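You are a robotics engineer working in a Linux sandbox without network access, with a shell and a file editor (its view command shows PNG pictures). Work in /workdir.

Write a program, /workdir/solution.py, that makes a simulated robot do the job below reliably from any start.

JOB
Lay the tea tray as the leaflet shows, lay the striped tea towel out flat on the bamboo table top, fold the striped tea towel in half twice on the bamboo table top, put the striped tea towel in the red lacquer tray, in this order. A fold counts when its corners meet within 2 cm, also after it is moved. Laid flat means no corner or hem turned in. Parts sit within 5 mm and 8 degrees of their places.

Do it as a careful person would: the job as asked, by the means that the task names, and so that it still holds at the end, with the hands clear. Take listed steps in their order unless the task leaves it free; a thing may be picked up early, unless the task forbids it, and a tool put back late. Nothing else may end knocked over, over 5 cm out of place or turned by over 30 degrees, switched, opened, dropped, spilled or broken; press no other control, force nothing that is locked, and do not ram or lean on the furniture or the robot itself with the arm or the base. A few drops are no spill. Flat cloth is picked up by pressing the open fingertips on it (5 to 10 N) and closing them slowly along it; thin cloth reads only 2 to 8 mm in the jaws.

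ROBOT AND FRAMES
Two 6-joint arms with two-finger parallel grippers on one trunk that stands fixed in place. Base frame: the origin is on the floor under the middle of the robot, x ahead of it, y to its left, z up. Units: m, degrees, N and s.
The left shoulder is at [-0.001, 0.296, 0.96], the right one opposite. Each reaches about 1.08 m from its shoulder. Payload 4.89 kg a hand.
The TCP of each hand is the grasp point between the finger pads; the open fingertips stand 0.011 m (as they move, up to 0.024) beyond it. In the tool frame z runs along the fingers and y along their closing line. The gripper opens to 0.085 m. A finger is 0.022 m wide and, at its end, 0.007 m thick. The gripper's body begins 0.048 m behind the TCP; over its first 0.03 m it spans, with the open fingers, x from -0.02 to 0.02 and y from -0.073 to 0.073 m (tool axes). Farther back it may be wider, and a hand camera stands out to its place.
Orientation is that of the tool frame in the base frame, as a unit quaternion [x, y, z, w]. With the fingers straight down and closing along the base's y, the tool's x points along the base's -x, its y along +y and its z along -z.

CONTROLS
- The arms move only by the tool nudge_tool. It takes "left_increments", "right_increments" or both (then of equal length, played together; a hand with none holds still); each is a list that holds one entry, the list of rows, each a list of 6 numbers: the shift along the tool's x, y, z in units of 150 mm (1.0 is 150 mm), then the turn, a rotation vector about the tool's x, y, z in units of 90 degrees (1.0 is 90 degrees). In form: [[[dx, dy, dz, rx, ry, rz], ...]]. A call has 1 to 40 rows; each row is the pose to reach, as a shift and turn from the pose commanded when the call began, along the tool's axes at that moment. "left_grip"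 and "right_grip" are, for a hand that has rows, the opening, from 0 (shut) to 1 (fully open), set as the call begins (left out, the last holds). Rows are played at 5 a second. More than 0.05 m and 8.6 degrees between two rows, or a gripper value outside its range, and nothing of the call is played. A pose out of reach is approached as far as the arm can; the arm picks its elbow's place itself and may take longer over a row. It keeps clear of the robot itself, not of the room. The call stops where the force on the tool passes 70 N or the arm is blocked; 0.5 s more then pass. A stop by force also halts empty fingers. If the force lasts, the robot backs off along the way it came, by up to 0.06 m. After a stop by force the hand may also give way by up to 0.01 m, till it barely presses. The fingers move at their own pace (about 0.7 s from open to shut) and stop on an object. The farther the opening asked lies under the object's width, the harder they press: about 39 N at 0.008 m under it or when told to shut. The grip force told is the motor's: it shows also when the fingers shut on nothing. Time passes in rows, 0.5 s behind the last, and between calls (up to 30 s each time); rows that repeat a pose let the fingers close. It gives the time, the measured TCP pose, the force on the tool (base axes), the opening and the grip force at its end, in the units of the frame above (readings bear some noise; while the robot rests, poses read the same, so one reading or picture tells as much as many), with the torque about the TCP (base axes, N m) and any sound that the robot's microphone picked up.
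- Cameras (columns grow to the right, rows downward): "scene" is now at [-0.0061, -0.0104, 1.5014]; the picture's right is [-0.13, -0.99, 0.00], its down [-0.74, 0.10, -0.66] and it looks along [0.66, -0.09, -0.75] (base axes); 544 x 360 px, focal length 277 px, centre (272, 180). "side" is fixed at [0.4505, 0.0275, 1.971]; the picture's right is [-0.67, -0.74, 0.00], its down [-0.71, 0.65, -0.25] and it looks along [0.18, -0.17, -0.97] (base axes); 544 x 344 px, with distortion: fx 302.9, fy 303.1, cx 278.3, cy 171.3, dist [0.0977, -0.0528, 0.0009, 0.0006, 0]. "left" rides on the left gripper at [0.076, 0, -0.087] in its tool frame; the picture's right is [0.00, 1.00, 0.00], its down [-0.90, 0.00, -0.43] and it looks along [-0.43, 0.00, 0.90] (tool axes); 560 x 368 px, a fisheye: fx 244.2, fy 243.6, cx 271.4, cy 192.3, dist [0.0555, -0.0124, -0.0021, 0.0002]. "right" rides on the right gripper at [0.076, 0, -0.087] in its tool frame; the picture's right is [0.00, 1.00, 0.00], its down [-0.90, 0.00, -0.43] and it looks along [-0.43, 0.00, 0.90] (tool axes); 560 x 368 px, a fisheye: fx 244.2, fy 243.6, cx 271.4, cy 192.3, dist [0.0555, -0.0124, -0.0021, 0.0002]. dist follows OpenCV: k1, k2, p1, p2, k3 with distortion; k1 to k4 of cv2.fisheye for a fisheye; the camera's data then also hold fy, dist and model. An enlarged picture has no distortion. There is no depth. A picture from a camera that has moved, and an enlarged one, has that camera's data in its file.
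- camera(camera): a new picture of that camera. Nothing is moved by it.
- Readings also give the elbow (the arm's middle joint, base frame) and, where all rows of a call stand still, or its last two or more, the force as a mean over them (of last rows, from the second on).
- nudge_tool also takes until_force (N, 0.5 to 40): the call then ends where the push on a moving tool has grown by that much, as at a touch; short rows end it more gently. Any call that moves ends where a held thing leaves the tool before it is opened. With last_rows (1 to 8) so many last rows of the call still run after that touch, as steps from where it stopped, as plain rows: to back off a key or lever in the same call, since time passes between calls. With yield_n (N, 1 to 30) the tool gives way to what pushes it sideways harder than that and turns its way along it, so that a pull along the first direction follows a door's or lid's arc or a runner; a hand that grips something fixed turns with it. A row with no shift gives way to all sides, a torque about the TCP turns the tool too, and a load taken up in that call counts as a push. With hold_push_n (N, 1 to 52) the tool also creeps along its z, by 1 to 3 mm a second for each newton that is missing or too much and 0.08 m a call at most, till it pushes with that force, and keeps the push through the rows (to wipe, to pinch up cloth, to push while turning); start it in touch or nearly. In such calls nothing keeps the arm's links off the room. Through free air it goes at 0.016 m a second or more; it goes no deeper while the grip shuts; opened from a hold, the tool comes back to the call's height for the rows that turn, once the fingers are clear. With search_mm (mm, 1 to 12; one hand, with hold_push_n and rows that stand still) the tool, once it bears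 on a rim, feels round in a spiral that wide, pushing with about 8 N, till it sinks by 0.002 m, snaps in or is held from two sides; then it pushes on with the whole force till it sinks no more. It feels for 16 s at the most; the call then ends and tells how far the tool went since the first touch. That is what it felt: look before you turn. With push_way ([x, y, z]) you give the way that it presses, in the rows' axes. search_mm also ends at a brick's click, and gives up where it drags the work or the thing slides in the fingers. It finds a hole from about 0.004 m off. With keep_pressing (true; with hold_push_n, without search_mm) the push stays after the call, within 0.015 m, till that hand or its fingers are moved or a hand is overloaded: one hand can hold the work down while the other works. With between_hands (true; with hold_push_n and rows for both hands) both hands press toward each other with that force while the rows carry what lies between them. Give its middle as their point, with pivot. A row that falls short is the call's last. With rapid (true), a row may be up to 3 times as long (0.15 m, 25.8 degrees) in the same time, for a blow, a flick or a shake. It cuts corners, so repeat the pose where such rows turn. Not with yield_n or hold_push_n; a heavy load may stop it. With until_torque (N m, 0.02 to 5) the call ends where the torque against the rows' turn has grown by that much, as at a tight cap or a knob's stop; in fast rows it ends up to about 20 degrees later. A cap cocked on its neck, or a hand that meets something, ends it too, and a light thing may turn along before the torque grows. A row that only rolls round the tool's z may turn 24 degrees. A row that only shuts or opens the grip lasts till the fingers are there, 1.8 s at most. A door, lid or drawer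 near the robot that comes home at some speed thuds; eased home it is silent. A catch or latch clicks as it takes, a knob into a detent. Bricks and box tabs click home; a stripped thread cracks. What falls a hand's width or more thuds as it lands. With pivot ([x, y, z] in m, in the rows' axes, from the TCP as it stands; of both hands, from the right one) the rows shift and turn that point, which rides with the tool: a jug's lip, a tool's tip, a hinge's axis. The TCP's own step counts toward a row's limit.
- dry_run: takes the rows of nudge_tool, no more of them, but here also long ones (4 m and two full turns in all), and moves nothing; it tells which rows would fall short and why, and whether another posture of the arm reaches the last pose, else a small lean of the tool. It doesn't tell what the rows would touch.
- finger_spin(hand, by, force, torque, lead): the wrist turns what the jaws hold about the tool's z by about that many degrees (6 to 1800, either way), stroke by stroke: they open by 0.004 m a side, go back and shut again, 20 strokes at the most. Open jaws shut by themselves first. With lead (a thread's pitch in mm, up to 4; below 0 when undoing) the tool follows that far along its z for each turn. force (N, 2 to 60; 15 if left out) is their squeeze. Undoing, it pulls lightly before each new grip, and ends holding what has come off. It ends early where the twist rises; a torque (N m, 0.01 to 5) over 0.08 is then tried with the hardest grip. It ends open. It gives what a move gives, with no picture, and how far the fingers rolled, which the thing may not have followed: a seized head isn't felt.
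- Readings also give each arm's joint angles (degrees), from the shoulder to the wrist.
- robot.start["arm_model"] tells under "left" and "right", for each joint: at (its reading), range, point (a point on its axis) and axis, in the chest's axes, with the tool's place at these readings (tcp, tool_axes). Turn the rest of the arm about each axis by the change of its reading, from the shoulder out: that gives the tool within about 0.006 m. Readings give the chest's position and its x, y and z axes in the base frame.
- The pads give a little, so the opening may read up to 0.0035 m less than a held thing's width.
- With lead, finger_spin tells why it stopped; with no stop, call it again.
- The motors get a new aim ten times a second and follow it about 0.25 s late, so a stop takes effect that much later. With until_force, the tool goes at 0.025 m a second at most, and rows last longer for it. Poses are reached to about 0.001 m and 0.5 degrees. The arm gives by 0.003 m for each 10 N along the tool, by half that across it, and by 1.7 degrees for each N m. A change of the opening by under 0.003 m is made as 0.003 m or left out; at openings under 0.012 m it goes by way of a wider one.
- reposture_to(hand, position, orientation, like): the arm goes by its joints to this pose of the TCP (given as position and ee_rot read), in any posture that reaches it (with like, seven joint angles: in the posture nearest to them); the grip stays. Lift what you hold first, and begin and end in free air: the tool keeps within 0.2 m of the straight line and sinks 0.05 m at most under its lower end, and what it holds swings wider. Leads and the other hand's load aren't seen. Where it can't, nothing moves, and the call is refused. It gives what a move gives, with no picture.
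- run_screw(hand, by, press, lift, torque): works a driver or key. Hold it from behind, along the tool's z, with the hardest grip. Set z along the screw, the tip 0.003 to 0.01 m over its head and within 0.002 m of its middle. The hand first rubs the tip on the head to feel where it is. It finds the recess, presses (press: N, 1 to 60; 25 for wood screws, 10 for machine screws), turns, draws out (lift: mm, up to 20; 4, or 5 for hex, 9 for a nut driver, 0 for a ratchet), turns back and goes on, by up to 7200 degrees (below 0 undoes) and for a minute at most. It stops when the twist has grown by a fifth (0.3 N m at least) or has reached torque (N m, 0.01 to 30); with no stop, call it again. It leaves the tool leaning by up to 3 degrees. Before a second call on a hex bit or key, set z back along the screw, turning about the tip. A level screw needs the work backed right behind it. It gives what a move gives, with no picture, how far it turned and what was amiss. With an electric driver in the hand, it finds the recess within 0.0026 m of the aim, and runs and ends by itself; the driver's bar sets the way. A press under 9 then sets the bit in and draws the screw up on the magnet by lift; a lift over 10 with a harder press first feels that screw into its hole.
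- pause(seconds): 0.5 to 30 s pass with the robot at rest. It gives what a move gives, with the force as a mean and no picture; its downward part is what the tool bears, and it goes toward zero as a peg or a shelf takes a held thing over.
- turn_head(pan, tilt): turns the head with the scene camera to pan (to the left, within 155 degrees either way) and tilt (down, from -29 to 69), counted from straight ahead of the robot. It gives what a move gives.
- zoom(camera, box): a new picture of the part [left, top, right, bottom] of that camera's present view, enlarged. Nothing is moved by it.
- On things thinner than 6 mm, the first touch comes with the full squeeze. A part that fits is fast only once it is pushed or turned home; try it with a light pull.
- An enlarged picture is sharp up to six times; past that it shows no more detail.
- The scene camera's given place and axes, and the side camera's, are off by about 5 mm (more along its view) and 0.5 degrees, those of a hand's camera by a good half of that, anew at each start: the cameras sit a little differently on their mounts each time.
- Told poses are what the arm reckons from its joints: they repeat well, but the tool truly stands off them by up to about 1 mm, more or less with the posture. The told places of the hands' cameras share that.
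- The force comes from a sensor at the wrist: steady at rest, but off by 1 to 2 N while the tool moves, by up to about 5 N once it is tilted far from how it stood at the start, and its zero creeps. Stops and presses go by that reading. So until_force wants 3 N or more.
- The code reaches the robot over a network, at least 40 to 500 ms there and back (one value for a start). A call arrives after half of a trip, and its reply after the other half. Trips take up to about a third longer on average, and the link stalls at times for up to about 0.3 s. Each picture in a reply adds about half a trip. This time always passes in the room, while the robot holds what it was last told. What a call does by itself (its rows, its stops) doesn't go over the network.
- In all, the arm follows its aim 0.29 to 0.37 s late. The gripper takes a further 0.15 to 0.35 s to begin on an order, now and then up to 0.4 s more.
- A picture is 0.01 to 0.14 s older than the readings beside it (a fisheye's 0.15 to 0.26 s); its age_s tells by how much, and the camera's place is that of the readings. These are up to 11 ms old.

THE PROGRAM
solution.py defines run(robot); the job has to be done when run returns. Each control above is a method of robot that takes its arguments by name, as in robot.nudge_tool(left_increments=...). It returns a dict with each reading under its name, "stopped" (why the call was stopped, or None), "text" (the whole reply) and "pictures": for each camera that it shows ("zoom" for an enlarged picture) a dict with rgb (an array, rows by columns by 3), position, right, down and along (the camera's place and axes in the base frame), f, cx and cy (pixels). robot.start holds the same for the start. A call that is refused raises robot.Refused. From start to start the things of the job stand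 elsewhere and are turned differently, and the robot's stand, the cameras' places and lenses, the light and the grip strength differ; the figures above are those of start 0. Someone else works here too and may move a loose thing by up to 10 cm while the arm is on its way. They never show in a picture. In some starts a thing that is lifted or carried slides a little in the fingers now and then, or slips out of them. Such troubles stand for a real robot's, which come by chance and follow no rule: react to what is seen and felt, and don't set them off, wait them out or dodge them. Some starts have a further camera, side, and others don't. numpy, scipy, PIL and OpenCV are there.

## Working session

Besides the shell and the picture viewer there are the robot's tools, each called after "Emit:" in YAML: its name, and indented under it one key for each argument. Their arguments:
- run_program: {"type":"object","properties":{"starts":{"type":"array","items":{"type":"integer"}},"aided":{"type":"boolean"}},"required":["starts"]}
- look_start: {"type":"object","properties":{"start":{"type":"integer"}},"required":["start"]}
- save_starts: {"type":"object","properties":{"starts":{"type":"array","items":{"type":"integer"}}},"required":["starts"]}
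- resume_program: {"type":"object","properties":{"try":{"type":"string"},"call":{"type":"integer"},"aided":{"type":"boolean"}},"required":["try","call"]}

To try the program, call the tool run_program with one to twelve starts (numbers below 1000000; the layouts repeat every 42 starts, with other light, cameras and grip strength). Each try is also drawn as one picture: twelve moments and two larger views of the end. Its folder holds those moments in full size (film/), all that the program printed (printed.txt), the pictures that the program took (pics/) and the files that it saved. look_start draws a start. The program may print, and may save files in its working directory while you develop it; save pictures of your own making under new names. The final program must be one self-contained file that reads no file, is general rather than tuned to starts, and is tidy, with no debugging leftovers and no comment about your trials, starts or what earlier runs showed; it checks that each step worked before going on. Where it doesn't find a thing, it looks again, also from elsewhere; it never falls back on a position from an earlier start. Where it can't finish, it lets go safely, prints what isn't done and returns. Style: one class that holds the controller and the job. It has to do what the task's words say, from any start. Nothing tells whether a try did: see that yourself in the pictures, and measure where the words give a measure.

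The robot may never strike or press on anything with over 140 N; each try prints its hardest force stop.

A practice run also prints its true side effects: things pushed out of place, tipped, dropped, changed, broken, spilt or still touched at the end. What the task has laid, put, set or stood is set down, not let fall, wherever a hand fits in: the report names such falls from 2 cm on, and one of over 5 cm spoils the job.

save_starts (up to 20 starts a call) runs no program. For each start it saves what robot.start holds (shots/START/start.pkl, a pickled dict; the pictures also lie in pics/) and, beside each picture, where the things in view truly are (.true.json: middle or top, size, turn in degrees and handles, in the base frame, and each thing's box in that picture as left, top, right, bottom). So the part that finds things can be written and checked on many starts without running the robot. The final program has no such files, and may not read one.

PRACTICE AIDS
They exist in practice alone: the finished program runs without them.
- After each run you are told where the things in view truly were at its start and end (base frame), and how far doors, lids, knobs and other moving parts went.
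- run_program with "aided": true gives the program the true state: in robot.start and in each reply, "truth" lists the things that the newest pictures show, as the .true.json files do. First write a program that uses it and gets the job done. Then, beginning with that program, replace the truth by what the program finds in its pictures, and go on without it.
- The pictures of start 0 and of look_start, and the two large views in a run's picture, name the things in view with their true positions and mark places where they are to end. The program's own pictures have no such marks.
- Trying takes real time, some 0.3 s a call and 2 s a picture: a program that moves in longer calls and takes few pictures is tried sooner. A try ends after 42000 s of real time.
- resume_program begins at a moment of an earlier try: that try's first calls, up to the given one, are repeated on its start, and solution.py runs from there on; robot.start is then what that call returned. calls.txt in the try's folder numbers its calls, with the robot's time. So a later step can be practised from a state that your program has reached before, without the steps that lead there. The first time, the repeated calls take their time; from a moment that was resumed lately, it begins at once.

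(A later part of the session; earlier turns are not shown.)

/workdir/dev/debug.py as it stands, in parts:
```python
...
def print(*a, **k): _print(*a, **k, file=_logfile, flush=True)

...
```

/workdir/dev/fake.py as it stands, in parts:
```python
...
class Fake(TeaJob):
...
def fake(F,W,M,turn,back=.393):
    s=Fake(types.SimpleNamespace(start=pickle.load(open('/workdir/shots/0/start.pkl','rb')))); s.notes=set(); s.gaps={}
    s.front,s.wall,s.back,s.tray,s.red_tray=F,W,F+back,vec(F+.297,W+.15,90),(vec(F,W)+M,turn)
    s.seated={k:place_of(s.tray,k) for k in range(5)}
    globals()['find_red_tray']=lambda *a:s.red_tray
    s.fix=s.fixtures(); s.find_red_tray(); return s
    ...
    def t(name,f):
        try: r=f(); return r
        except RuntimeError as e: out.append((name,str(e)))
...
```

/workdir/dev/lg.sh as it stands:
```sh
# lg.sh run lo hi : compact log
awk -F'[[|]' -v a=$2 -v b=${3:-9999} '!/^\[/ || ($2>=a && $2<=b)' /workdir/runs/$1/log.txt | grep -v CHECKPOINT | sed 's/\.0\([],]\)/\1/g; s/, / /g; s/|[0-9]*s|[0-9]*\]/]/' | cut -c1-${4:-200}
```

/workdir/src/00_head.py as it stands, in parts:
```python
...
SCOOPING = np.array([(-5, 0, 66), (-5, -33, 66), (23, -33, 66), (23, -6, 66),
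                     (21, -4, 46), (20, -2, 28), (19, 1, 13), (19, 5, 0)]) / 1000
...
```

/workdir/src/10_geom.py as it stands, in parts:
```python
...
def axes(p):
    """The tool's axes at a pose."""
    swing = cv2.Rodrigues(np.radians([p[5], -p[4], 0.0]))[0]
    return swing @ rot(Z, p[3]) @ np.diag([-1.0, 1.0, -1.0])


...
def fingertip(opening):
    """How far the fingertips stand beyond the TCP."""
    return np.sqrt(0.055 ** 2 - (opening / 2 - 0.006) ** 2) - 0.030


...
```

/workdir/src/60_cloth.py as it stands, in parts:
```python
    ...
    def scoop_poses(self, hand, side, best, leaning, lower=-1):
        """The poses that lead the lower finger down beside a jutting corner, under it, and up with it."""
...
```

View /workdir/view/m.jpg

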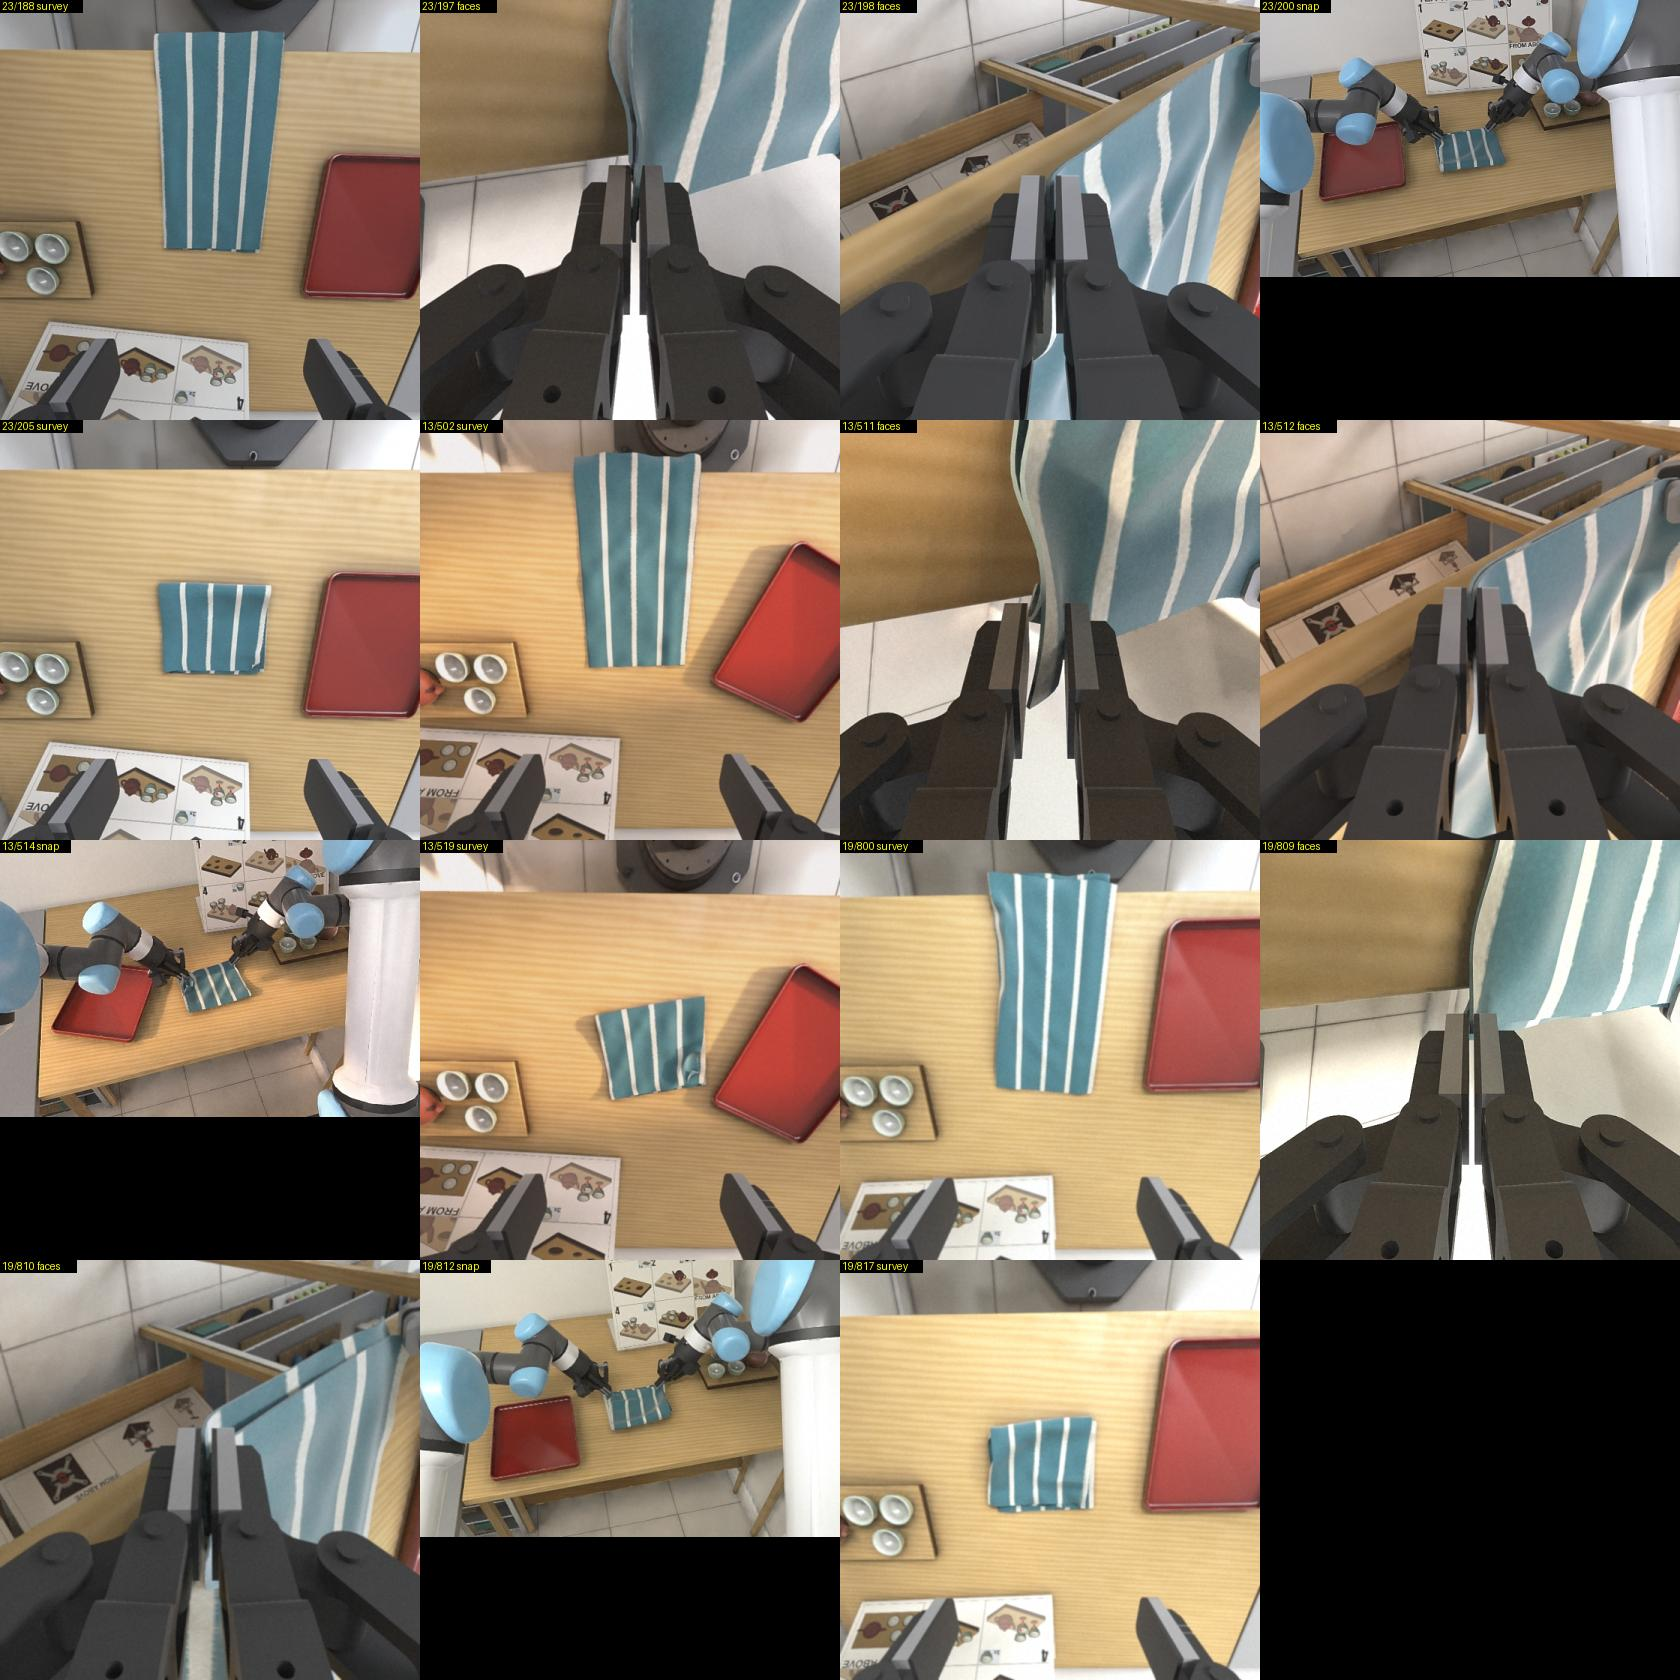

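```bash
cd /workdir && cat dev/f2.py; python3 dev/f2.py 1 049 | cut -c1-220; sh dev/lg.sh 049_start13 500 520 230
```

```text
import re,glob,ast,sys,numpy as np
for pat in sys.argv[2:]:
  for f in sorted(glob.glob(f'/workdir/runs/{pat}_start*/log.txt')):
    L=open(f).read().split('\n')
    for i,l in enumerate(L):
        if 'TOWEL check'+sys.argv[1] in l and 'SHEET' in L[i+1]:
            c=np.array(ast.literal_eval(re.search(r'\[\[.*\]\]',l)[0])); D=np.linalg.norm(c[:,None]-c,axis=-1); D2=np.linalg.norm((c[:,None]-c)[...,:2],axis=-1)
            if sys.argv[1]=='1': D=np.sort(D,1)[:,1]; D2=np.sort(D2,1)[:,1]
            print(f.split('/')[-2].replace('start',''),l[1:].split('|')[0],'3D %d 2D %d'%(D.max(),D2.max()),c[0,:2],(c[1:]-c[0]*(1,1,0)).tolist(),c[0,2],re.sub(r'\.0\b|,','',L[i+1].split('SHEET')[1]))
049_0 221 3D 13 2D 13 [ 40 612] [[3, -13, 11], [-2, -299, 1], [-1, -292, 11]] 13  True ([177 296 178 304] 0.002 [3 0 1 4]) area 1.019
049_0 231 3D 15 2D 15 [329 567] [[-15, -2, 11], [-296, 38, 1], [-289, 36, 11]] 11  True ([296 174 305 177] 0.002 [1 1 3 3]) area 1.013
049_0 241 3D 14 2D 14 [279 582] [[-14, -4, 11], [-296, 6, -6], [-293, 5, 8]] 12  True ([291 175 300 178] 0.015 [3 2 4 11]) area 0.989
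049_0 470 3D 17 2D 11 [ 40 610] [[-2, -8, 6], [4, -304, 1], [6, -293, 15]] 5  True ([175 299 178 306] 0.0018 [4 5 2 4]) area 1.021
049_0 480 3D 18 2D 11 [332 567] [[-8, 3, 6], [-301, 38, 1], [-290, 35, 15]] 5  True ([298 176 306 175] 0.0015 [5 2 5 3]) area 1.013
049_0 490 3D 22 2D 8 [283 579] [[-8, 2, 6], [-302, 8, -8], [-294, 6, 13]] 5  True ([292 175 300 177] 0.015 [5 2 5 11]) area 0.988
049_10 312 3D 10 2D 6 [ 40 616] [[0, -6, 1], [-1, -298, 2], [1, -294, 11]] 7  True ([176 297 179 301] 0.0023 [5 1 1 4]) area 1.019
049_10 322 3D 9 2D 7 [326 571] [[-7, 1, 1], [-294, 31, 2], [-290, 30, 10]] 8  True ([298 176 300 176] 0.0016 [1 1 4 5]) area 1.007
049_10 332 3D 8 2D 5 [281 591] [[-5, -1, 1], [-297, -1, 0], [-294, -2, 7]] 8  True ([295 175 296 176] 0.0173 [2 0 3 13]) area 0.995
049_10 594 3D 23 2D 11 [ 33 610] [[7, -9, 22], [8, -296, 7], [6, -293, 6]] 1  True ([179 292 173 302] 0.002 [5 0 1 5]) area 1.002
049_10 604 3D 25 2D 12 [323 577] [[-9, -8, 23], [-291, 23, 6], [-290, 24, 5]] 1  True ([296 173 298 176] 0.0026 [1 2 4 5]) area 0.995
049_10 614 3D 25 2D 12 [282 584] [[-9, -9, 23], [-295, 8, 3], [-294, 9, 1]] 1  True ([292 174 298 176] 0.0173 [3 2 4 6]) area 0.984
049_13 165 3D 9 2D 4 [ 36 591] [[3, -3, 10], [1, -298, 2], [5, -296, 1]] 1  True ([172 298 180 302] 0.0015 [3 1 2 3]) area 1.012
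049_13 175 3D 9 2D 4 [327 556] [[-3, -3, 10], [-295, 28, 2], [-294, 24, 1]] 1  True ([297 178 299 173] 0.0016 [1 3 3 2]) area 1.003
049_13 185 3D 9 2D 4 [279 565] [[-3, -3, 10], [-298, 6, -2], [-296, 2, -4]] 1  True ([294 178 298 173] 0.0182 [3 3 3 2]) area 0.990
049_13 462 3D 5 2D 3 [ 40 296] [[-3, 2, 1], [-3, 299, 2], [-3, 297, 3]] 5  True ([177 297 178 302] 0.0022 [5 1 1 3]) area 1.022
049_13 472 3D 5 2D 3 [  7 551] [[0, 3, 1], [289, 66, 2], [286, 65, 3]] 5  True ([296 179 300 176] 0.0017 [1 1 3 4]) area 1.011
049_13 482 3D 10 2D 3 [-13 560] [[2, 3, -3], [294, 35, 2], [291, 34, 3]] 7  True ([299 178 298 178] 0.0097 [1 2 2 10]) area 1.013
049_13 492 3D 16 2D 8 [-20 564] [[8, 1, -12], [294, 19, 2], [291, 19, 3]] 2  True ([299 177 292 178] 0.0168 [2 2 1 11]) area 1.002
049_13 502 3D 15 2D 10 [-20 569] [[10, 0, -13], [292, 4, 2], [289, 4, 3]] -1  True ([294 177 287 179] 0.0157 [5 2 1 11]) area 0.986
049_13 799 3D 10 2D 10 [ 37 297] [[1, 6, 5], [3, 301, 4], [1, 291, 1]] 3  True ([176 295 180 305] 0.0018 [3 1 0 6]) area 1.021
049_13 809 3D 10 2D 10 [ 28 579] [[6, -3, 5], [296, -12, 4], [286, -10, 1]] 3  True ([298 177 302 173] 0.0016 [0 1 4 3]) area 1.007
049_13 819 3D 9 2D 9 [-20 571] [[7, -1, 1], [300, -4, 4], [291, -3, 1]] -4  True ([297 177 296 176] 0.019 [5 1 5 5]) area 0.997
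049_15 166 3D 9 2D 5 [ 40 600] [[-1, -5, 4], [-1, -300, 1], [-2, -295, 9]] 6  True ([179 294 178 302] 0.0023 [5 0 0 4]) area 1.015
049_15 176 3D 9 2D 5 [330 556] [[-5, 2, 4], [-296, 33, 1], [-291, 33, 9]] 6  True ([297 175 303 177] 0.0023 [0 1 2 4]) area 1.013
049_15 186 3D 14 2D 5 [280 569] [[-5, 2, 4], [-297, 2, -7], [-296, 3, 7]] 6  True ([293 175 297 178] 0.0156 [2 1 3 11]) area 0.992
049_15 401 3D 17 2D 16 [ 49 606] [[-9, -14, 11], [-6, -308, 1], [-11, -296, 1]] 7  False ([178 294 170 313] 0.0051 [7 2 2 11]) area 1.002
049_19 401 3D 13 2D 9 [ 38 606] [[8, -5, 15], [1, -296, 3], [-1, -297, 1]] 5  True ([179 295 177 302] 0.002 [5 1 4 4]) area 1.018
049_19 411 3D 12 2D 8 [327 563] [[-4, -7, 14], [-290, 39, 3], [-290, 41, 1]] 4  True ([295 174 301 178] 0.0016 [1 4 4 6]) area 1.005
049_19 421 3D 14 2D 10 [289 574] [[-6, -8, 15], [-296, 16, 2], [-296, 18, 0]] 4  True ([291 175 300 179] 0.0149 [6 4 3 5]) area 0.997
049_19 431 3D 14 2D 10 [289 574] [[-6, -8, 15], [-296, 16, 2], [-296, 18, 0]] 4  True ([291 175 300 178] 0.0147 [7 4 3 5]) area 0.995
049_19 634 3D 9 2D 9 [ 38 306] [[0, 9, 1], [1, 300, 5], [0, 295, 10]] 1  True ([180 293 178 306] 0.0021 [7 1 1 4]) area 1.022
049_19 644 3D 7 2D 7 [ 32 601] [[7, -1, 1], [294, -35, 6], [290, -35, 11]] 1  True ([296 174 303 179] 0.002 [1 1 3 6]) area 1.012
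049_19 654 3D 7 2D 5 [-10 589] [[5, -1, -3], [295, -18, 5], [290, -18, 10]] -5  True ([290 175 299 178] 0.0164 [3 1 4 14]) area 0.992
049_19 780 3D 16 2D 16 [ 40 609] [[-3, -9, 3], [10, -305, 1], [-2, -294, 1]] 2  True ([166 296 180 310] 0.0069 [12 0 2 6]) area 0.998
049_19 790 3D 15 2D 15 [326 567] [[-8, 4, 2], [-303, 20, 1], [-290, 29, 1]] 1  True ([295 177 309 166] 0.0057 [1 3 6 12]) area 0.991
049_19 800 3D 16 2D 16 [289 565] [[-9, 4, 3], [-305, 9, -3], [-293, 20, -1]] 2  True ([294 178 305 167] 0.0167 [4 3 6 12]) area 0.984
049_2 181 3D 23 2D 14 [ 40 614] [[4, -14, 20], [1, -304, 1], [-2, -297, 1]] 1  True ([177 295 178 304] 0.003 [7 2 1 4]) area 1.018
049_2 191 3D 23 2D 13 [326 581] [[-13, -5, 20], [-300, 16, 1], [-293, 18, 1]] 1  True ([297 176 302 175] 0.0021 [2 1 3 6]) area 1.008
049_2 201 3D 23 2D 14 [305 582] [[-14, -4, 20], [-303, 8, 1], [-297, 10, 1]] 1  True ([298 176 303 175] 0.0024 [2 1 3 5]) area 1.013
049_2 211 3D 24 2D 14 [282 580] [[-14, -5, 20], [-302, 6, -3], [-296, 8, -2]] 1  True ([290 177 298 175] 0.0172 [5 1 3 6]) area 0.987
049_2 498 3D 16 2D 10 [ 40 613] [[-3, -8, 1], [-2, -303, 1], [2, -293, 13]] 6  True ([177 295 177 305] 0.003 [4 1 0 4]) area 1.019
049_2 508 3D 16 2D 10 [330 569] [[-8, 3, 1], [-299, 33, 1], [-289, 29, 13]] 6  True ([297 175 304 175] 0.0024 [1 0 3 3]) area 1.010
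049_2 518 3D 16 2D 9 [282 577] [[-7, 4, 1], [-302, 10, -2], [-293, 6, 11]] 5  True ([291 174 300 178] 0.0166 [3 1 4 6]) area 0.990
049_23 165 3D 12 2D 9 [ 39 625] [[2, -9, 10], [0, -305, 3], [-2, -297, 1]] 1  True ([177 295 178 307] 0.0021 [3 1 1 4]) area 1.024
049_23 175 3D 11 2D 8 [302 638] [[-7, -3, 10], [-298, -53, 3], [-290, -50, 1]] 1  True ([296 177 304 175] 0.0021 [1 1 4 4]) area 1.011
049_23 185 3D 13 2D 10 [286 638] [[-10, -3, 10], [-301, -53, 2], [-291, -50, 1]] 1  True ([299 176 306 176] 0.0072 [2 1 3 3]) area 1.018
049_23 195 3D 13 2D 10 [285 637] [[-10, -3, 10], [-301, -52, 2], [-291, -49, 1]] 1  True ([300 176 305 175] 0.0087 [2 1 3 4]) area 1.018
049_23 205 3D 14 2D 12 [274 638] [[-12, -2, 9], [-301, -56, -3], [-291, -52, -1]] 1  True ([298 176 304 176] 0.0178 [2 0 4 6]) area 1.013
049_23 302 3D 6 2D 3 [ 38 621] [[1, -3, 7], [1, -299, 5], [0, -296, 1]] 1  True ([178 298 178 302] 0.0027 [4 2 1 5]) area 1.021
049_23 312 3D 7 2D 3 [267 669] [[-3, -2, 7], [-274, -111, 6], [-273, -108, 0]] 1  True ([293 179 300 175] 0.0016 [1 2 4 6]) area 1.003
049_23 322 3D 9 2D 4 [266 665] [[-3, -3, 7], [-280, -100, 6], [-276, -98, -2]] 1  True ([302 177 300 176] 0.003 [2 2 2 4]) area 1.014
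049_23 332 3D 11 2D 6 [264 658] [[-3, -2, 7], [-282, -89, 4], [-276, -88, -6]] 1  True ([302 177 298 176] 0.0077 [3 2 2 3]) area 1.013
049_23 342 3D 13 2D 9 [263 655] [[-3, -2, 7], [-284, -82, 0], [-275, -83, -10]] 1  True ([302 177 296 176] 0.0119 [3 2 2 4]) area 1.011
049_23 439 3D 15 2D 9 [ 40 624] [[2, -9, 14], [-2, -303, 4], [-2, -297, 1]] 1  True ([177 295 178 304] 0.0021 [6 1 1 4]) area 1.017
049_23 449 3D 16 2D 10 [291 649] [[-8, -6, 14], [-291, -74, 4], [-285, -72, 1]] 1  True ([294 178 302 174] 0.0021 [1 2 4 5]) area 1.004
049_23 459 3D 16 2D 9 [288 644] [[-8, -5, 14], [-293, -66, 4], [-286, -63, 1]] 1  True ([300 177 301 175] 0.0013 [2 1 2 3]) area 1.014
049_23 469 3D 16 2D 9 [286 641] [[-8, -5, 14], [-294, -62, 4], [-288, -60, 1]] 1  True ([301 177 301 175] 0.0019 [2 2 3 4]) area 1.015
049_23 479 3D 16 2D 10 [286 641] [[-8, -6, 14], [-295, -62, 4], [-288, -60, 1]] 1  True ([301 177 301 175] 0.0021 [2 1 3 3]) area 1.013
049_23 584 3D 15 2D 9 [ 39 624] [[3, -9, 13], [-2, -300, 2], [-1, -295, 1]] 1  True ([177 296 179 303] 0.0017 [6 1 1 4]) area 1.017
049_23 594 3D 15 2D 9 [279 661] [[-7, -7, 13], [-282, -95, 1], [-278, -96, 1]] 1  True ([292 178 301 174] 0.0023 [1 1 3 7]) area 0.998
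049_23 604 3D 15 2D 10 [274 651] [[-8, -6, 13], [-287, -77, 1], [-281, -78, -1]] 1  True ([300 177 299 175] 0.0058 [1 2 2 5]) area 1.009
049_23 614 3D 15 2D 9 [273 649] [[-7, -6, 13], [-287, -72, 1], [-281, -74, -2]] 1  True ([301 177 299 175] 0.007 [1 1 2 4]) area 1.010
049_23 624 3D 15 2D 10 [273 647] [[-8, -6, 13], [-289, -70, 2], [-282, -72, -3]] 1  True ([301 177 299 175] 0.0094 [2 2 2 5]) area 1.009
049_23 729 3D 14 2D 8 [ 38 621] [[4, -8, 12], [2, -297, 1], [1, -293, 1]] 1  True ([178 296 177 302] 0.0016 [7 2 1 3]) area 1.016
049_23 739 3D 15 2D 9 [279 658] [[-6, -7, 13], [-279, -88, 2], [-276, -87, 1]] 1  True ([296 176 300 176] 0.0015 [1 3 2 7]) area 1.000
049_23 749 3D 15 2D 9 [278 654] [[-6, -7, 13], [-283, -80, 2], [-280, -79, 1]] 1  True ([300 175 300 176] 0.001 [2 2 2 7]) area 1.009
049_23 759 3D 16 2D 13 [268 628] [[-7, -6, 12], [-288, -42, -2], [-275, -46, -11]] 1  True ([300 176 293 177] 0.0162 [3 2 2 4]) area 0.999
049_23 769 3D 16 2D 13 [268 628] [[-7, -6, 12], [-288, -42, -2], [-275, -46, -11]] 1  True ([300 175 293 177] 0.0164 [3 2 2 4]) area 0.999
049_23 883 3D 4 2D 4 [ 38 620] [[1, -4, 7], [-2, -296, 1], [1, -296, 3]] 9  True ([175 292 178 302] 0.0039 [5 0 0 5]) area 1.004
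049_23 893 3D 4 2D 3 [266 667] [[-3, -2, 8], [-273, -105, 1], [-271, -107, 3]] 10  True ([294 177 298 172] 0.0038 [1 2 2 9]) area 0.992
049_23 903 3D 3 2D 3 [262 663] [[-3, -1, 8], [-277, -95, -1], [-278, -98, 0]] 10  True ([300 175 300 175] 0.0032 [1 1 2 11]) area 1.006
049_23 913 3D 4 2D 3 [257 655] [[-3, -2, 8], [-278, -81, -4], [-279, -83, -3]] 10  True ([301 176 296 175] 0.0115 [2 1 2 11]) area 1.001
049_23 923 3D 4 2D 3 [257 655] [[-3, -2, 8], [-278, -81, -4], [-279, -83, -3]] 10  True ([301 176 297 175] 0.0126 [2 2 2 11]) area 1.003
049_28 176 3D 10 2D 5 [ 38 617] [[3, -5, 10], [1, -299, 2], [-1, -296, 1]] 1  True ([179 298 178 303] 0.0016 [5 1 1 3]) area 1.025
049_28 186 3D 10 2D 5 [322 587] [[-4, -3, 10], [-295, 18, 2], [-292, 19, 1]] 1  True ([299 175 300 178] 0.0015 [2 1 2 4]) area 1.013
049_28 196 3D 10 2D 5 [284 590] [[-5, -3, 10], [-298, 8, 0], [-296, 8, -1]] 1  True ([295 176 299 178] 0.0171 [5 2 2 4]) area 1.001
049_28 401 3D 7 2D 6 [ 40 308] [[-2, 6, 1], [-14, 297, 1], [-16, 296, 2]] 4  True ([178 283 178 306] 0.0037 [8 2 0 8]) area 1.002
049_28 411 3D 5 2D 5 [  1 553] [[4, 3, 1], [284, 85, 1], [283, 86, 2]] 4  False ([267 183 307 165] 0.0085 [4 1 8 14]) area 0.944
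049_3 176 3D 16 2D 12 [ 37 613] [[5, -11, 12], [3, -305, 3], [3, -296, 1]] 1  True ([178 294 178 307] 0.0015 [4 1 1 3]) area 1.024
049_3 186 3D 17 2D 13 [330 569] [[-12, -5, 13], [-301, 34, 3], [-294, 33, 1]] 1  True ([296 176 304 176] 0.0031 [1 1 3 4]) area 1.012
049_3 196 3D 16 2D 12 [286 578] [[-11, -5, 12], [-304, 9, 2], [-296, 9, 1]] 1  True ([293 176 303 176] 0.0192 [5 1 2 2]) area 0.999
049_3 395 3D 4 2D 4 [ 40 610] [[-1, -4, 8], [-1, -297, 4], [-2, -294, 5]] 10  True ([178 297 176 302] 0.0037 [3 1 2 3]) area 1.018
049_3 405 3D 3 2D 3 [326 565] [[-3, 0, 8], [-293, 38, 4], [-290, 39, 4]] 10  True ([298 174 301 177] 0.003 [1 2 3 4]) area 1.008
049_3 415 3D 4 2D 4 [279 587] [[-4, 0, 8], [-296, -1, -3], [-294, 0, 0]] 10  True ([293 174 296 177] 0.0167 [0 2 4 11]) area 0.988
049_4 230 3D 13 2D 9 [ 42 315] [[-4, 9, 1], [-3, 303, 4], [-4, 296, 6]] 10  True ([177 296 179 305] 0.0018 [4 4 1 4]) area 1.022
049_4 240 3D 12 2D 7 [ 30 607] [[7, 3, 1], [299, -30, 4], [292, -29, 6]] 11  True ([295 175 304 175] 0.0024 [3 1 1 6]) area 1.005
049_4 250 3D 12 2D 8 [-16 591] [[8, 4, 0], [303, -11, 4], [296, -11, 6]] 9  True ([295 176 302 175] 0.019 [4 1 2 12]) area 0.999
049_4 389 3D 4 2D 2 [ 39 319] [[0, 2, 7], [0, 296, 8], [0, 296, 4]] 3  True ([178 291 174 301] 0.0142 [5 1 1 3]) area 0.987
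049_4 399 3D 5 2D 3 [ 31 607] [[3, 0, 8], [293, -30, 8], [292, -30, 4]] 3  True ([296 175 297 176] 0.0036 [2 1 2 4]) area 0.997
049_4 409 3D 10 2D 2 [-19 592] [[2, 0, 7], [296, -2, 8], [295, -2, 4]] -3  True ([294 176 297 175] 0.0198 [2 1 2 4]) area 0.991
049_6 184 3D 6 2D 6 [ 38 612] [[1, -6, 4], [1, -301, 3], [-1, -298, 2]] 1  True ([179 297 177 304] 0.0024 [5 2 1 2]) area 1.024
049_6 194 3D 8 2D 7 [310 600] [[-7, -3, 4], [-287, -13, 2], [-285, -12, 1]] 1  True ([301 173 291 177] 0.0025 [3 4 1 3]) area 0.992
049_6 204 3D 8 2D 8 [280 586] [[-8, -1, 4], [-299, 0, -3], [-297, 1, -3]] 1  True ([293 176 298 175] 0.0176 [4 2 3 5]) area 0.992
049_6 214 3D 7 2D 7 [271 595] [[-7, -2, 4], [-299, -11, -8], [-297, -9, -8]] 1  True ([288 177 291 177] 0.0205 [4 2 3 8]) area 0.977
049_6 224 3D 7 2D 7 [272 595] [[-7, -2, 4], [-299, -8, -6], [-297, -7, -7]] 1  True ([286 179 293 176] 0.02 [3 2 3 8]) area 0.981
049_6 329 3D 13 2D 6 [ 39 608] [[4, -5, 13], [1, -298, 2], [0, -292, 1]] 1  True ([176 297 177 301] 0.0019 [4 2 1 4]) area 1.015
049_6 339 3D 13 2D 8 [307 598] [[-5, -7, 12], [-280, -6, 2], [-274, -5, 1]] 1  True ([302 172 284 177] 0.0046 [4 5 0 3]) area 0.977
049_6 349 3D 13 2D 7 [278 587] [[-6, -5, 12], [-299, -2, 1], [-293, -2, 0]] 1  True ([292 174 300 176] 0.0187 [6 1 3 4]) area 0.990
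049_6 359 3D 13 2D 7 [265 600] [[-6, -5, 12], [-294, -14, -15], [-289, -13, -14]] 1  True ([283 175 281 177] 0.0147 [5 1 3 7]) area 0.951
049_6 369 3D 13 2D 7 [264 601] [[-5, -6, 12], [-292, -16, -18], [-288, -16, -16]] 1  True ([285 176 276 177] 0.0149 [4 1 3 6]) area 0.947
049_8 165 3D 11 2D 7 [ 38 622] [[0, -7, 1], [0, -302, 1], [0, -295, 10]] 1  True ([177 295 178 305] 0.0024 [3 1 1 5]) area 1.020
049_8 175 3D 11 2D 7 [318 604] [[-7, -1, 1], [-300, -6, 1], [-293, -6, 10]] 1  True ([297 174 304 177] 0.002 [1 2 3 3]) area 1.014
049_8 185 3D 11 2D 6 [289 597] [[-6, -1, 1], [-301, -1, 1], [-295, -1, 11]] 1  True ([298 175 303 178] 0.0106 [0 1 4 9]) area 1.009
049_8 195 3D 11 2D 6 [288 597] [[-5, -1, 1], [-300, -1, 1], [-294, -1, 11]] 1  True ([297 175 302 179] 0.01 [1 1 4 10]) area 1.009
049_8 205 3D 11 2D 6 [282 595] [[-6, 0, 1], [-300, 0, -1], [-295, 0, 9]] 1  True ([294 174 300 179] 0.0147 [2 2 3 11]) area 1.001
049_8 369 3D 8 2D 8 [ 38 319] [[-1, 7, 1], [0, 303, 4], [0, 295, 5]] 4  True ([176 293 179 304] 0.003 [5 1 1 4]) area 1.015
049_8 379 3D 8 2D 8 [  1 578] [[7, 3, 1], [293, 65, 6], [285, 63, 6]] 4  True ([294 177 302 175] 0.0099 [0 2 2 6]) area 1.006
049_8 389 3D 8 2D 8 [-12 581] [[7, 2, 0], [297, 48, 6], [289, 46, 6]] 4  True ([299 176 301 178] 0.0057 [2 1 1 14]) area 1.012
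049_8 399 3D 14 2D 14 [-17 574] [[11, 10, 0], [300, 53, 6], [290, 51, 5]] 1  True ([298 177 302 177] 0.0079 [1 1 2 13]) area 1.013
049_8 409 3D 14 2D 14 [-17 574] [[11, 10, 0], [300, 53, 6], [290, 51, 5]] 1  True ([298 177 301 178] 0.0077 [1 1 1 13]) area 1.012
Taking the towel anew: the fold came out uneven.
[502] TOWEL check1 [[-20 569 -1] [-10 569 -13] [272 573 2] [269 573 3]] 0.5 0.748 [0.0851 0.0851]
[502] SHEET True ([294 177 287 179] 0.0157 [5 2 1 11]) area 0.986
[512] TOWEL faces [[-19 568 26] [3 550 2] [272 573 2] [269 573 3]] 0.5 0.766 [0.0108 0.0029]
[512]    tips [[-10 547 6] [-10 411 6]] [[3.7 -4.1 6.9] [0.4 7 0.3]]
[514] TOWEL carry [[258 557 24] [236 546 7] [273 574 3] [270 574 7]] 0.26 0.766 [0.0035 0.0029]
[519] TOWEL check2 [[265 605 6] [239 578 16] [270 610 2] [268 610 4]] 0.26 0.758 [0.0205 0.0851]
[519] SHEET True ([148 178 148 180] 0.0016 [3 1 0 2]) area 1.019
Taking the towel anew: the towel came to lie untidily in the tray.
```

```bash
cd /workdir && grep push runs/051_start23/log.txt | cut -c1-200; sed -n 1,144p src/10_geom.py | grep -n "def hand_hull" -A22; grep -n "def fingertip" -A5 src/10_geom.py;  grep -n "def finger_blocks" -A14 src/*.py; cat dev/t32.py | head -50
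```

```text
[172|394s|11]    push 7 1.8 [-0.7, 1.1, 0.8] [-0.15, -0.1, 0.03] [20.0359, -0.0399, 0.2256]
[173|399s|27]    push 7 1.3 [-0.8, -1.6, 5.7] [0.04, -0.05, 0.05] [-78.5546, 0.1774, -0.1451]
[182|421s|46]    push 7 2.4 [-0.9, 0.4, 0.7] [-0.04, -0.14, 0.03] [-4.0131, 0.2372, 0.2211]
[183|423s|55]    push 7 1.2 [0.5, 0.5, 7.3] [0.03, -0.17, -0.01] [-0.0, 0.0, 0.0]
[209|488s|173]    push 7 3.3 [-1.8, 1.1, 4.8] [-0.08, -0.2, 0.03] [-69.8902, 0.2534, -0.0373]
[210|493s|195]    push 7 3.0 [0.6, 0.3, 8.1] [0.05, 0.01, -0.1] [29.9071, -0.0296, 0.1107]
[219|516s|220]    push 7 3.4 [-1.2, 0.7, 5.2] [0.06, -0.08, 0.04] [10.3266, 0.1141, 0.0103]
[220|519s|237]    push 7 3.2 [0.6, -0.5, 6.9] [0.08, -0.21, -0.02] [0.2292, -0.0007, 0.3438]
129:def hand_hull(opening):
130-    """Points on the outside of the gripper and its camera, in the tool's axes."""
131-    sections = np.array(finger_sections(opening))
132-    sections = np.vstack([np.linspace(a, b, 4) for a, b in zip(sections, sections[1:])])
133-    fingers = [(a * x, side * y, z) for z, x, *ys in sections for y in ys for a in (-1, 0, 1) for side in (-1, 1)]
134-    body = [(*0.04 * towards(a), z) for a in range(0, 360, 45) for z in (-0.08, -0.12)]
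135-    camera = [(0.076 + x, y, -0.095 + z) for x in (-0.02, 0.03) for y in (-0.025, 0, 0.025) for z in (-0.025, 0.02)]
136-    return np.array(fingers + body + camera)
137-
138-
139-def arm_balls(arm, joints):
140-    """The forearm and the wrist as balls: rows of x, y, z and radius."""
141-    tcp, R, points, _ = forward(arm, joints)
142-    chain = [*points[2:5], tcp - 0.242 * R[:, 2], tcp - 0.12 * R[:, 2]]
143-    balls = np.vstack([np.linspace(a + 0.02 * unit(a - b), b, 10) for a, b in zip(chain, chain[1:])])
144-    return np.c_[balls, np.full(len(balls), 0.05)]
89:def fingertip(opening):
90-    """How far the fingertips stand beyond the TCP."""
91-    return np.sqrt(0.055 ** 2 - (opening / 2 - 0.006) ** 2) - 0.030
92-
93-
94-def tip_pose(spot, yaw, lean, opening):
src/20_vision.py:17:def finger_blocks(opening):
src/20_vision.py-18-    """The fingers and the palm as convex blocks of points, in the tool's axes."""
src/20_vision.py-19-    sections = finger_sections(opening)
src/20_vision.py-20-    blocks = [[(a * (x + 0.001), side * y, z + 0.002) for z, x, y0, y1 in pair
src/20_vision.py-21-               for a in (-1, 1) for y in (y0 - 0.003, y1 + 0.004)]
src/20_vision.py-22-              for side in (-1, 1) for pair in zip(sections, sections[1:])]
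src/20_vision.py-23-    blocks.append([(x, y, z) for x in (-0.032, 0.034) for y in (-0.04, 0.04) for z in (-0.056, -0.08)])
src/20_vision.py-24-    return np.array(blocks)
src/20_vision.py-25-
src/20_vision.py-26-
src/20_vision.py-27-def unhidden(pic, blocks):
src/20_vision.py-28-    """Mask of the pixels that show the room and not one of the convex blocks."""
src/20_vision.py-29-    mask = np.ones(pic["rgb"].shape[:2], np.uint8)
src/20_vision.py-30-    if pic.get("model") == "fisheye":
src/20_vision.py-31-        mask = cv2.circle(mask * 0, (int(pic["cx"]), int(pic["cy"])), int(1.08 * pic["f"]), 1, -1)
from fake import *
import fake as K
def two(a):
    s=fake(*a); F=s.front; c=rect(vec(F+.198,s.lane),TOWEL); out=None
    look=lambda:s.look_down(vec(F+.2,s.lane+.03),.47,.31); s.survey=look
    nxt=iter([rect(vec(F+.12,s.lane),HALVED),rect(vec(F+.17,s.lane+.04),HALVED[::-1]),rect(vec(F+.128,s.lane+.04),HALVED[::-1]),rect(vec(F+.2,s.lane+.04),QUARTERED[::-1]),rect(vec(F+.17,s.lane),QUARTERED),rect(vec(F+.068,s.lane),QUARTERED)])
    s.folded=lambda *a,**k:(look(),next(nxt))[1]; look()
    last=iter([rect(s.red_tray[0]-(.03,.03),QUARTERED[::-1],a[3]),rect(s.red_tray[0],QUARTERED[::-1],a[3])])
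    K.towel_view=lambda *a,**k:1; K.lies_as=lambda *a,**k:next(last)
    ends=[]; so=s.slip_off
    s.slip_off=lambda h,by:(ends.append(s.at('left')[3:].round().tolist()),so(h,by))
    try:
        for k in range(4): s.stroke_out(c,k,.012); look()
        s.put_in_tray(s.second_fold(s.first_fold(c)))
    except RuntimeError as e: out=traceback.format_exc()[-400:]
    return a,out,s.notes,s.gaps,ends[-1:]
if __name__=='__main__':
    import multiprocessing as mp
    for r in mp.Pool(2).imap(two,[(.335,-.585,(.15,.765),0),(.535,-.69,(.3,.76),-19),(.335,-.69,(.23,.76),-24),(.535,-.585,(.15,.79),-5),(.38,-.585,(.31,.8),18),(.38,-.64,(.14,.75),2),(.485,-.64,(.3,.76),-3),(.535,-.635,(.3,.8),18)]): print(str(r).replace('np.float64','').replace('.0,',',').replace('.0]',']'))
```

```bash
cd /workdir && sed -n 60,128p src/10_geom.py; cat > dev/t48.py <<'E'
from fake import *
for a in [(.335,-.585,(.15,.765),0),(.435,-.64,(.3,.76),-19),(.535,-.69,(.3,.76),-19)]:
    s=fake(*a)
    for hand,side,best,lean,lower in (('left',s.lane+.128,-76,40,-1),('left',s.lane+.128,-82,40,-1),('left',s.lane+.128,-86,40,-1),('right',s.lane-.048,87,45,-1),('right',s.lane-.048,82,45,-1),('left',s.lane+.074,-45,40,1)):
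        P=s.scoop_poses(hand,side,best,lean,lower); out=[]
        for p,(_,_,o) in zip(P,SCOOPING):
            R=axes(p); t=p[:3]+R@(0,lower*o/2,fingertip(o)); back=(side-t[1])/-R[1,2]
            out.append((round(1000*(t[0]-s.front)),round(1000*(t-back*R[:,2]-s.front)[0])))
        print(a[0],hand,best,P[0][3].round(),out)
E
cd dev && python3 t48.py
```

```text
            "point": np.array(model["point"])[keep] + chest, "axis": [unit(model["axis"][i]) for i in keep],
            "tcp": np.array(model["tcp"]) + chest, "axes": np.array(model["tool_axes"]).T}


def forward(arm, joints):
    """TCP, tool axes, joint points and joint axes of an arm."""
    R, t, points, ways = np.eye(3), np.zeros(3), [], []
    for p, a, angle in zip(arm["point"], arm["axis"], np.radians(joints - arm["at"])):
        points.append(R @ p + t)
        ways.append(R @ a)
        turn = cv2.Rodrigues(a * angle)[0]
        t, R = t + R @ (p - turn @ p), R @ turn
    return R @ arm["tcp"] + t, R @ arm["axes"], np.array(points), np.array(ways)


def inverse(arm, p, joints):
    """Joint angles for a pose, well inside their ranges and near the given ones, or None."""
    R, (low, high) = axes(p), (arm["range"] + JOINT_MARGINS).T
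    for _ in range(30):
        tcp, now, points, ways = forward(arm, joints)
        error = vec(p[:3] - tcp, 0.3 * cv2.Rodrigues(R @ now.T)[0].ravel())
        if norm(error) < 5e-4:
            return joints
        J = np.vstack([np.cross(ways, tcp - points).T, 0.3 * ways.T])
        step = np.degrees(np.linalg.solve(J.T @ J + 1e-4 * np.eye(6), J.T @ error))
        joints = np.clip(joints + step * min(1, 30 / np.abs(step).max()), low, high)
    return None


def fingertip(opening):
    """How far the fingertips stand beyond the TCP."""
    return np.sqrt(0.055 ** 2 - (opening / 2 - 0.006) ** 2) - 0.030


def tip_pose(spot, yaw, lean, opening):
    """The pose at which the fingertips have their lowest edge at a spot."""
    p = pose(spot, yaw, lean)
    R = axes(p)
    p[:3] += np.abs(R[2, :2]) @ (0.011, opening / 2 + 0.007) * Z - fingertip(opening) * R[:, 2]
    return p


def laying_track(end, way, length, drag):
    """Fingertip places that lay hanging cloth out behind them, so that its hem trails from the first touch."""
    height = np.array([1.02, 0.95, 0.83, 0.62, 0.36, 0.1, 0]) * length
    return end + np.outer((LAYING - 1) * (length + drag), way) + np.outer(height, Z)


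def trailing_track(start, goal, last):
    """Fingertip places that draw the folded towel by its near left corner over a rim, to arrive with a heading;
    and how far the towel has swung round at each of them."""
    way = vec(towards(last), 0)
    knots = [start, start + (0.03, 0.055, 0.01), np.maximum(goal - 0.24 * way, start + (0.03, 0.075, 0.027)),
             goal - 0.07 * way + 0.022 * Z, goal]
    spots = np.vstack([np.linspace(a, b, 7)[1:] for a, b in zip(knots, knots[1:])])
    axle, swings = start[:2] + TRAILING * towards(-40), []
    for spot in spots[:, :2]:
        axle = spot + TRAILING * unit(axle - spot)
        swings.append(wrap(heading(axle - spot) + 40))
    return spots, swings


def finger_sections(opening):
    """Cross-sections (z, half width, inner y, outer y) of a finger, from its tip back."""
    tip, y = fingertip(opening), opening / 2
    return [(tip, 0.011, y, y + 0.007), (tip - 0.037, 0.0135, y, y + 0.017),
            (tip - 0.05, 0.018, y, y + 0.03), (-0.078, 0.02, 0.035, 0.073)]


0.335 left -76 -166.0 [(-13, -11), (-13, -11), (-13, -18), (-13, -18), (-13, -18), (-13, -18), (-13, -17), (-11, -16)]
0.335 left -82 -172.0 [(-13, -12), (-14, -14), (-14, -17), (-13, -16), (-13, -16), (-13, -16), (-13, -16), (-12, -15)]
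0.335 left -86 -176.0 [(-13, -13), (-16, -16), (-16, -18), (-13, -15), (-13, -14), (-13, -14), (-13, -14), (-13, -14)]
0.335 right 87 7.0 [(-16, -16), (-18, -18), (-18, -15), (-18, -15), (-16, -13), (-16, -13), (-16, -13), (-14, -11)]
0.335 right 82 6.0 [(-15, -16), (-17, -18), (-17, -15), (-17, -15), (-15, -13), (-15, -13), (-15, -13), (-13, -11)]
0.335 left -45 27.0 [(-12, -9), (-12, -9), (-12, -24), (-12, -24), (-12, -23), (-12, -22), (-12, -21), (-9, -19)]
0.435 left -76 -166.0 [(-13, -11), (-13, -11), (-13, -18), (-13, -18), (-13, -18), (-13, -18), (-13, -17), (-11, -16)]
0.435 left -82 -172.0 [(-13, -12), (-14, -14), (-14, -17), (-13, -16), (-13, -16), (-13, -16), (-13, -16), (-12, -15)]
0.435 left -86 -176.0 [(-13, -13), (-16, -16), (-16, -18), (-13, -15), (-13, -14), (-13, -14), (-13, -14), (-13, -14)]
0.435 right 87 -3.0 [(-13, -13), (-18, -18), (-18, -19), (-13, -15), (-13, -14), (-13, -14), (-13, -14), (-13, -14)]
0.435 right 82 -8.0 [(-13, -12), (-15, -14), (-15, -18), (-13, -16), (-13, -16), (-13, -16), (-13, -16), (-12, -15)]
0.435 left -45 45.0 [(-10, -5), (-10, -5), (-10, -33), (-10, -33), (-10, -31), (-10, -30), (-10, -29), (-6, -25)]
0.535 left -76 -166.0 [(-13, -11), (-13, -11), (-13, -18), (-13, -18), (-13, -18), (-13, -18), (-13, -17), (-11, -16)]
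0.535 left -82 -172.0 [(-13, -12), (-14, -14), (-14, -17), (-13, -16), (-13, -16), (-13, -16), (-13, -16), (-12, -15)]
0.535 left -86 -176.0 [(-13, -13), (-16, -16), (-16, -18), (-13, -15), (-13, -14), (-13, -14), (-13, -14), (-13, -14)]
0.535 right 87 -3.0 [(-13, -13), (-18, -18), (-18, -19), (-13, -15), (-13, -14), (-13, -14), (-13, -14), (-13, -14)]
0.535 right 82 -8.0 [(-13, -12), (-15, -14), (-15, -18), (-13, -16), (-13, -16), (-13, -16), (-13, -16), (-12, -15)]
0.535 left -45 45.0 [(-10, -5), (-10, -5), (-10, -33), (-10, -33), (-10, -31), (-10, -30), (-10, -29), (-6, -25)]
```

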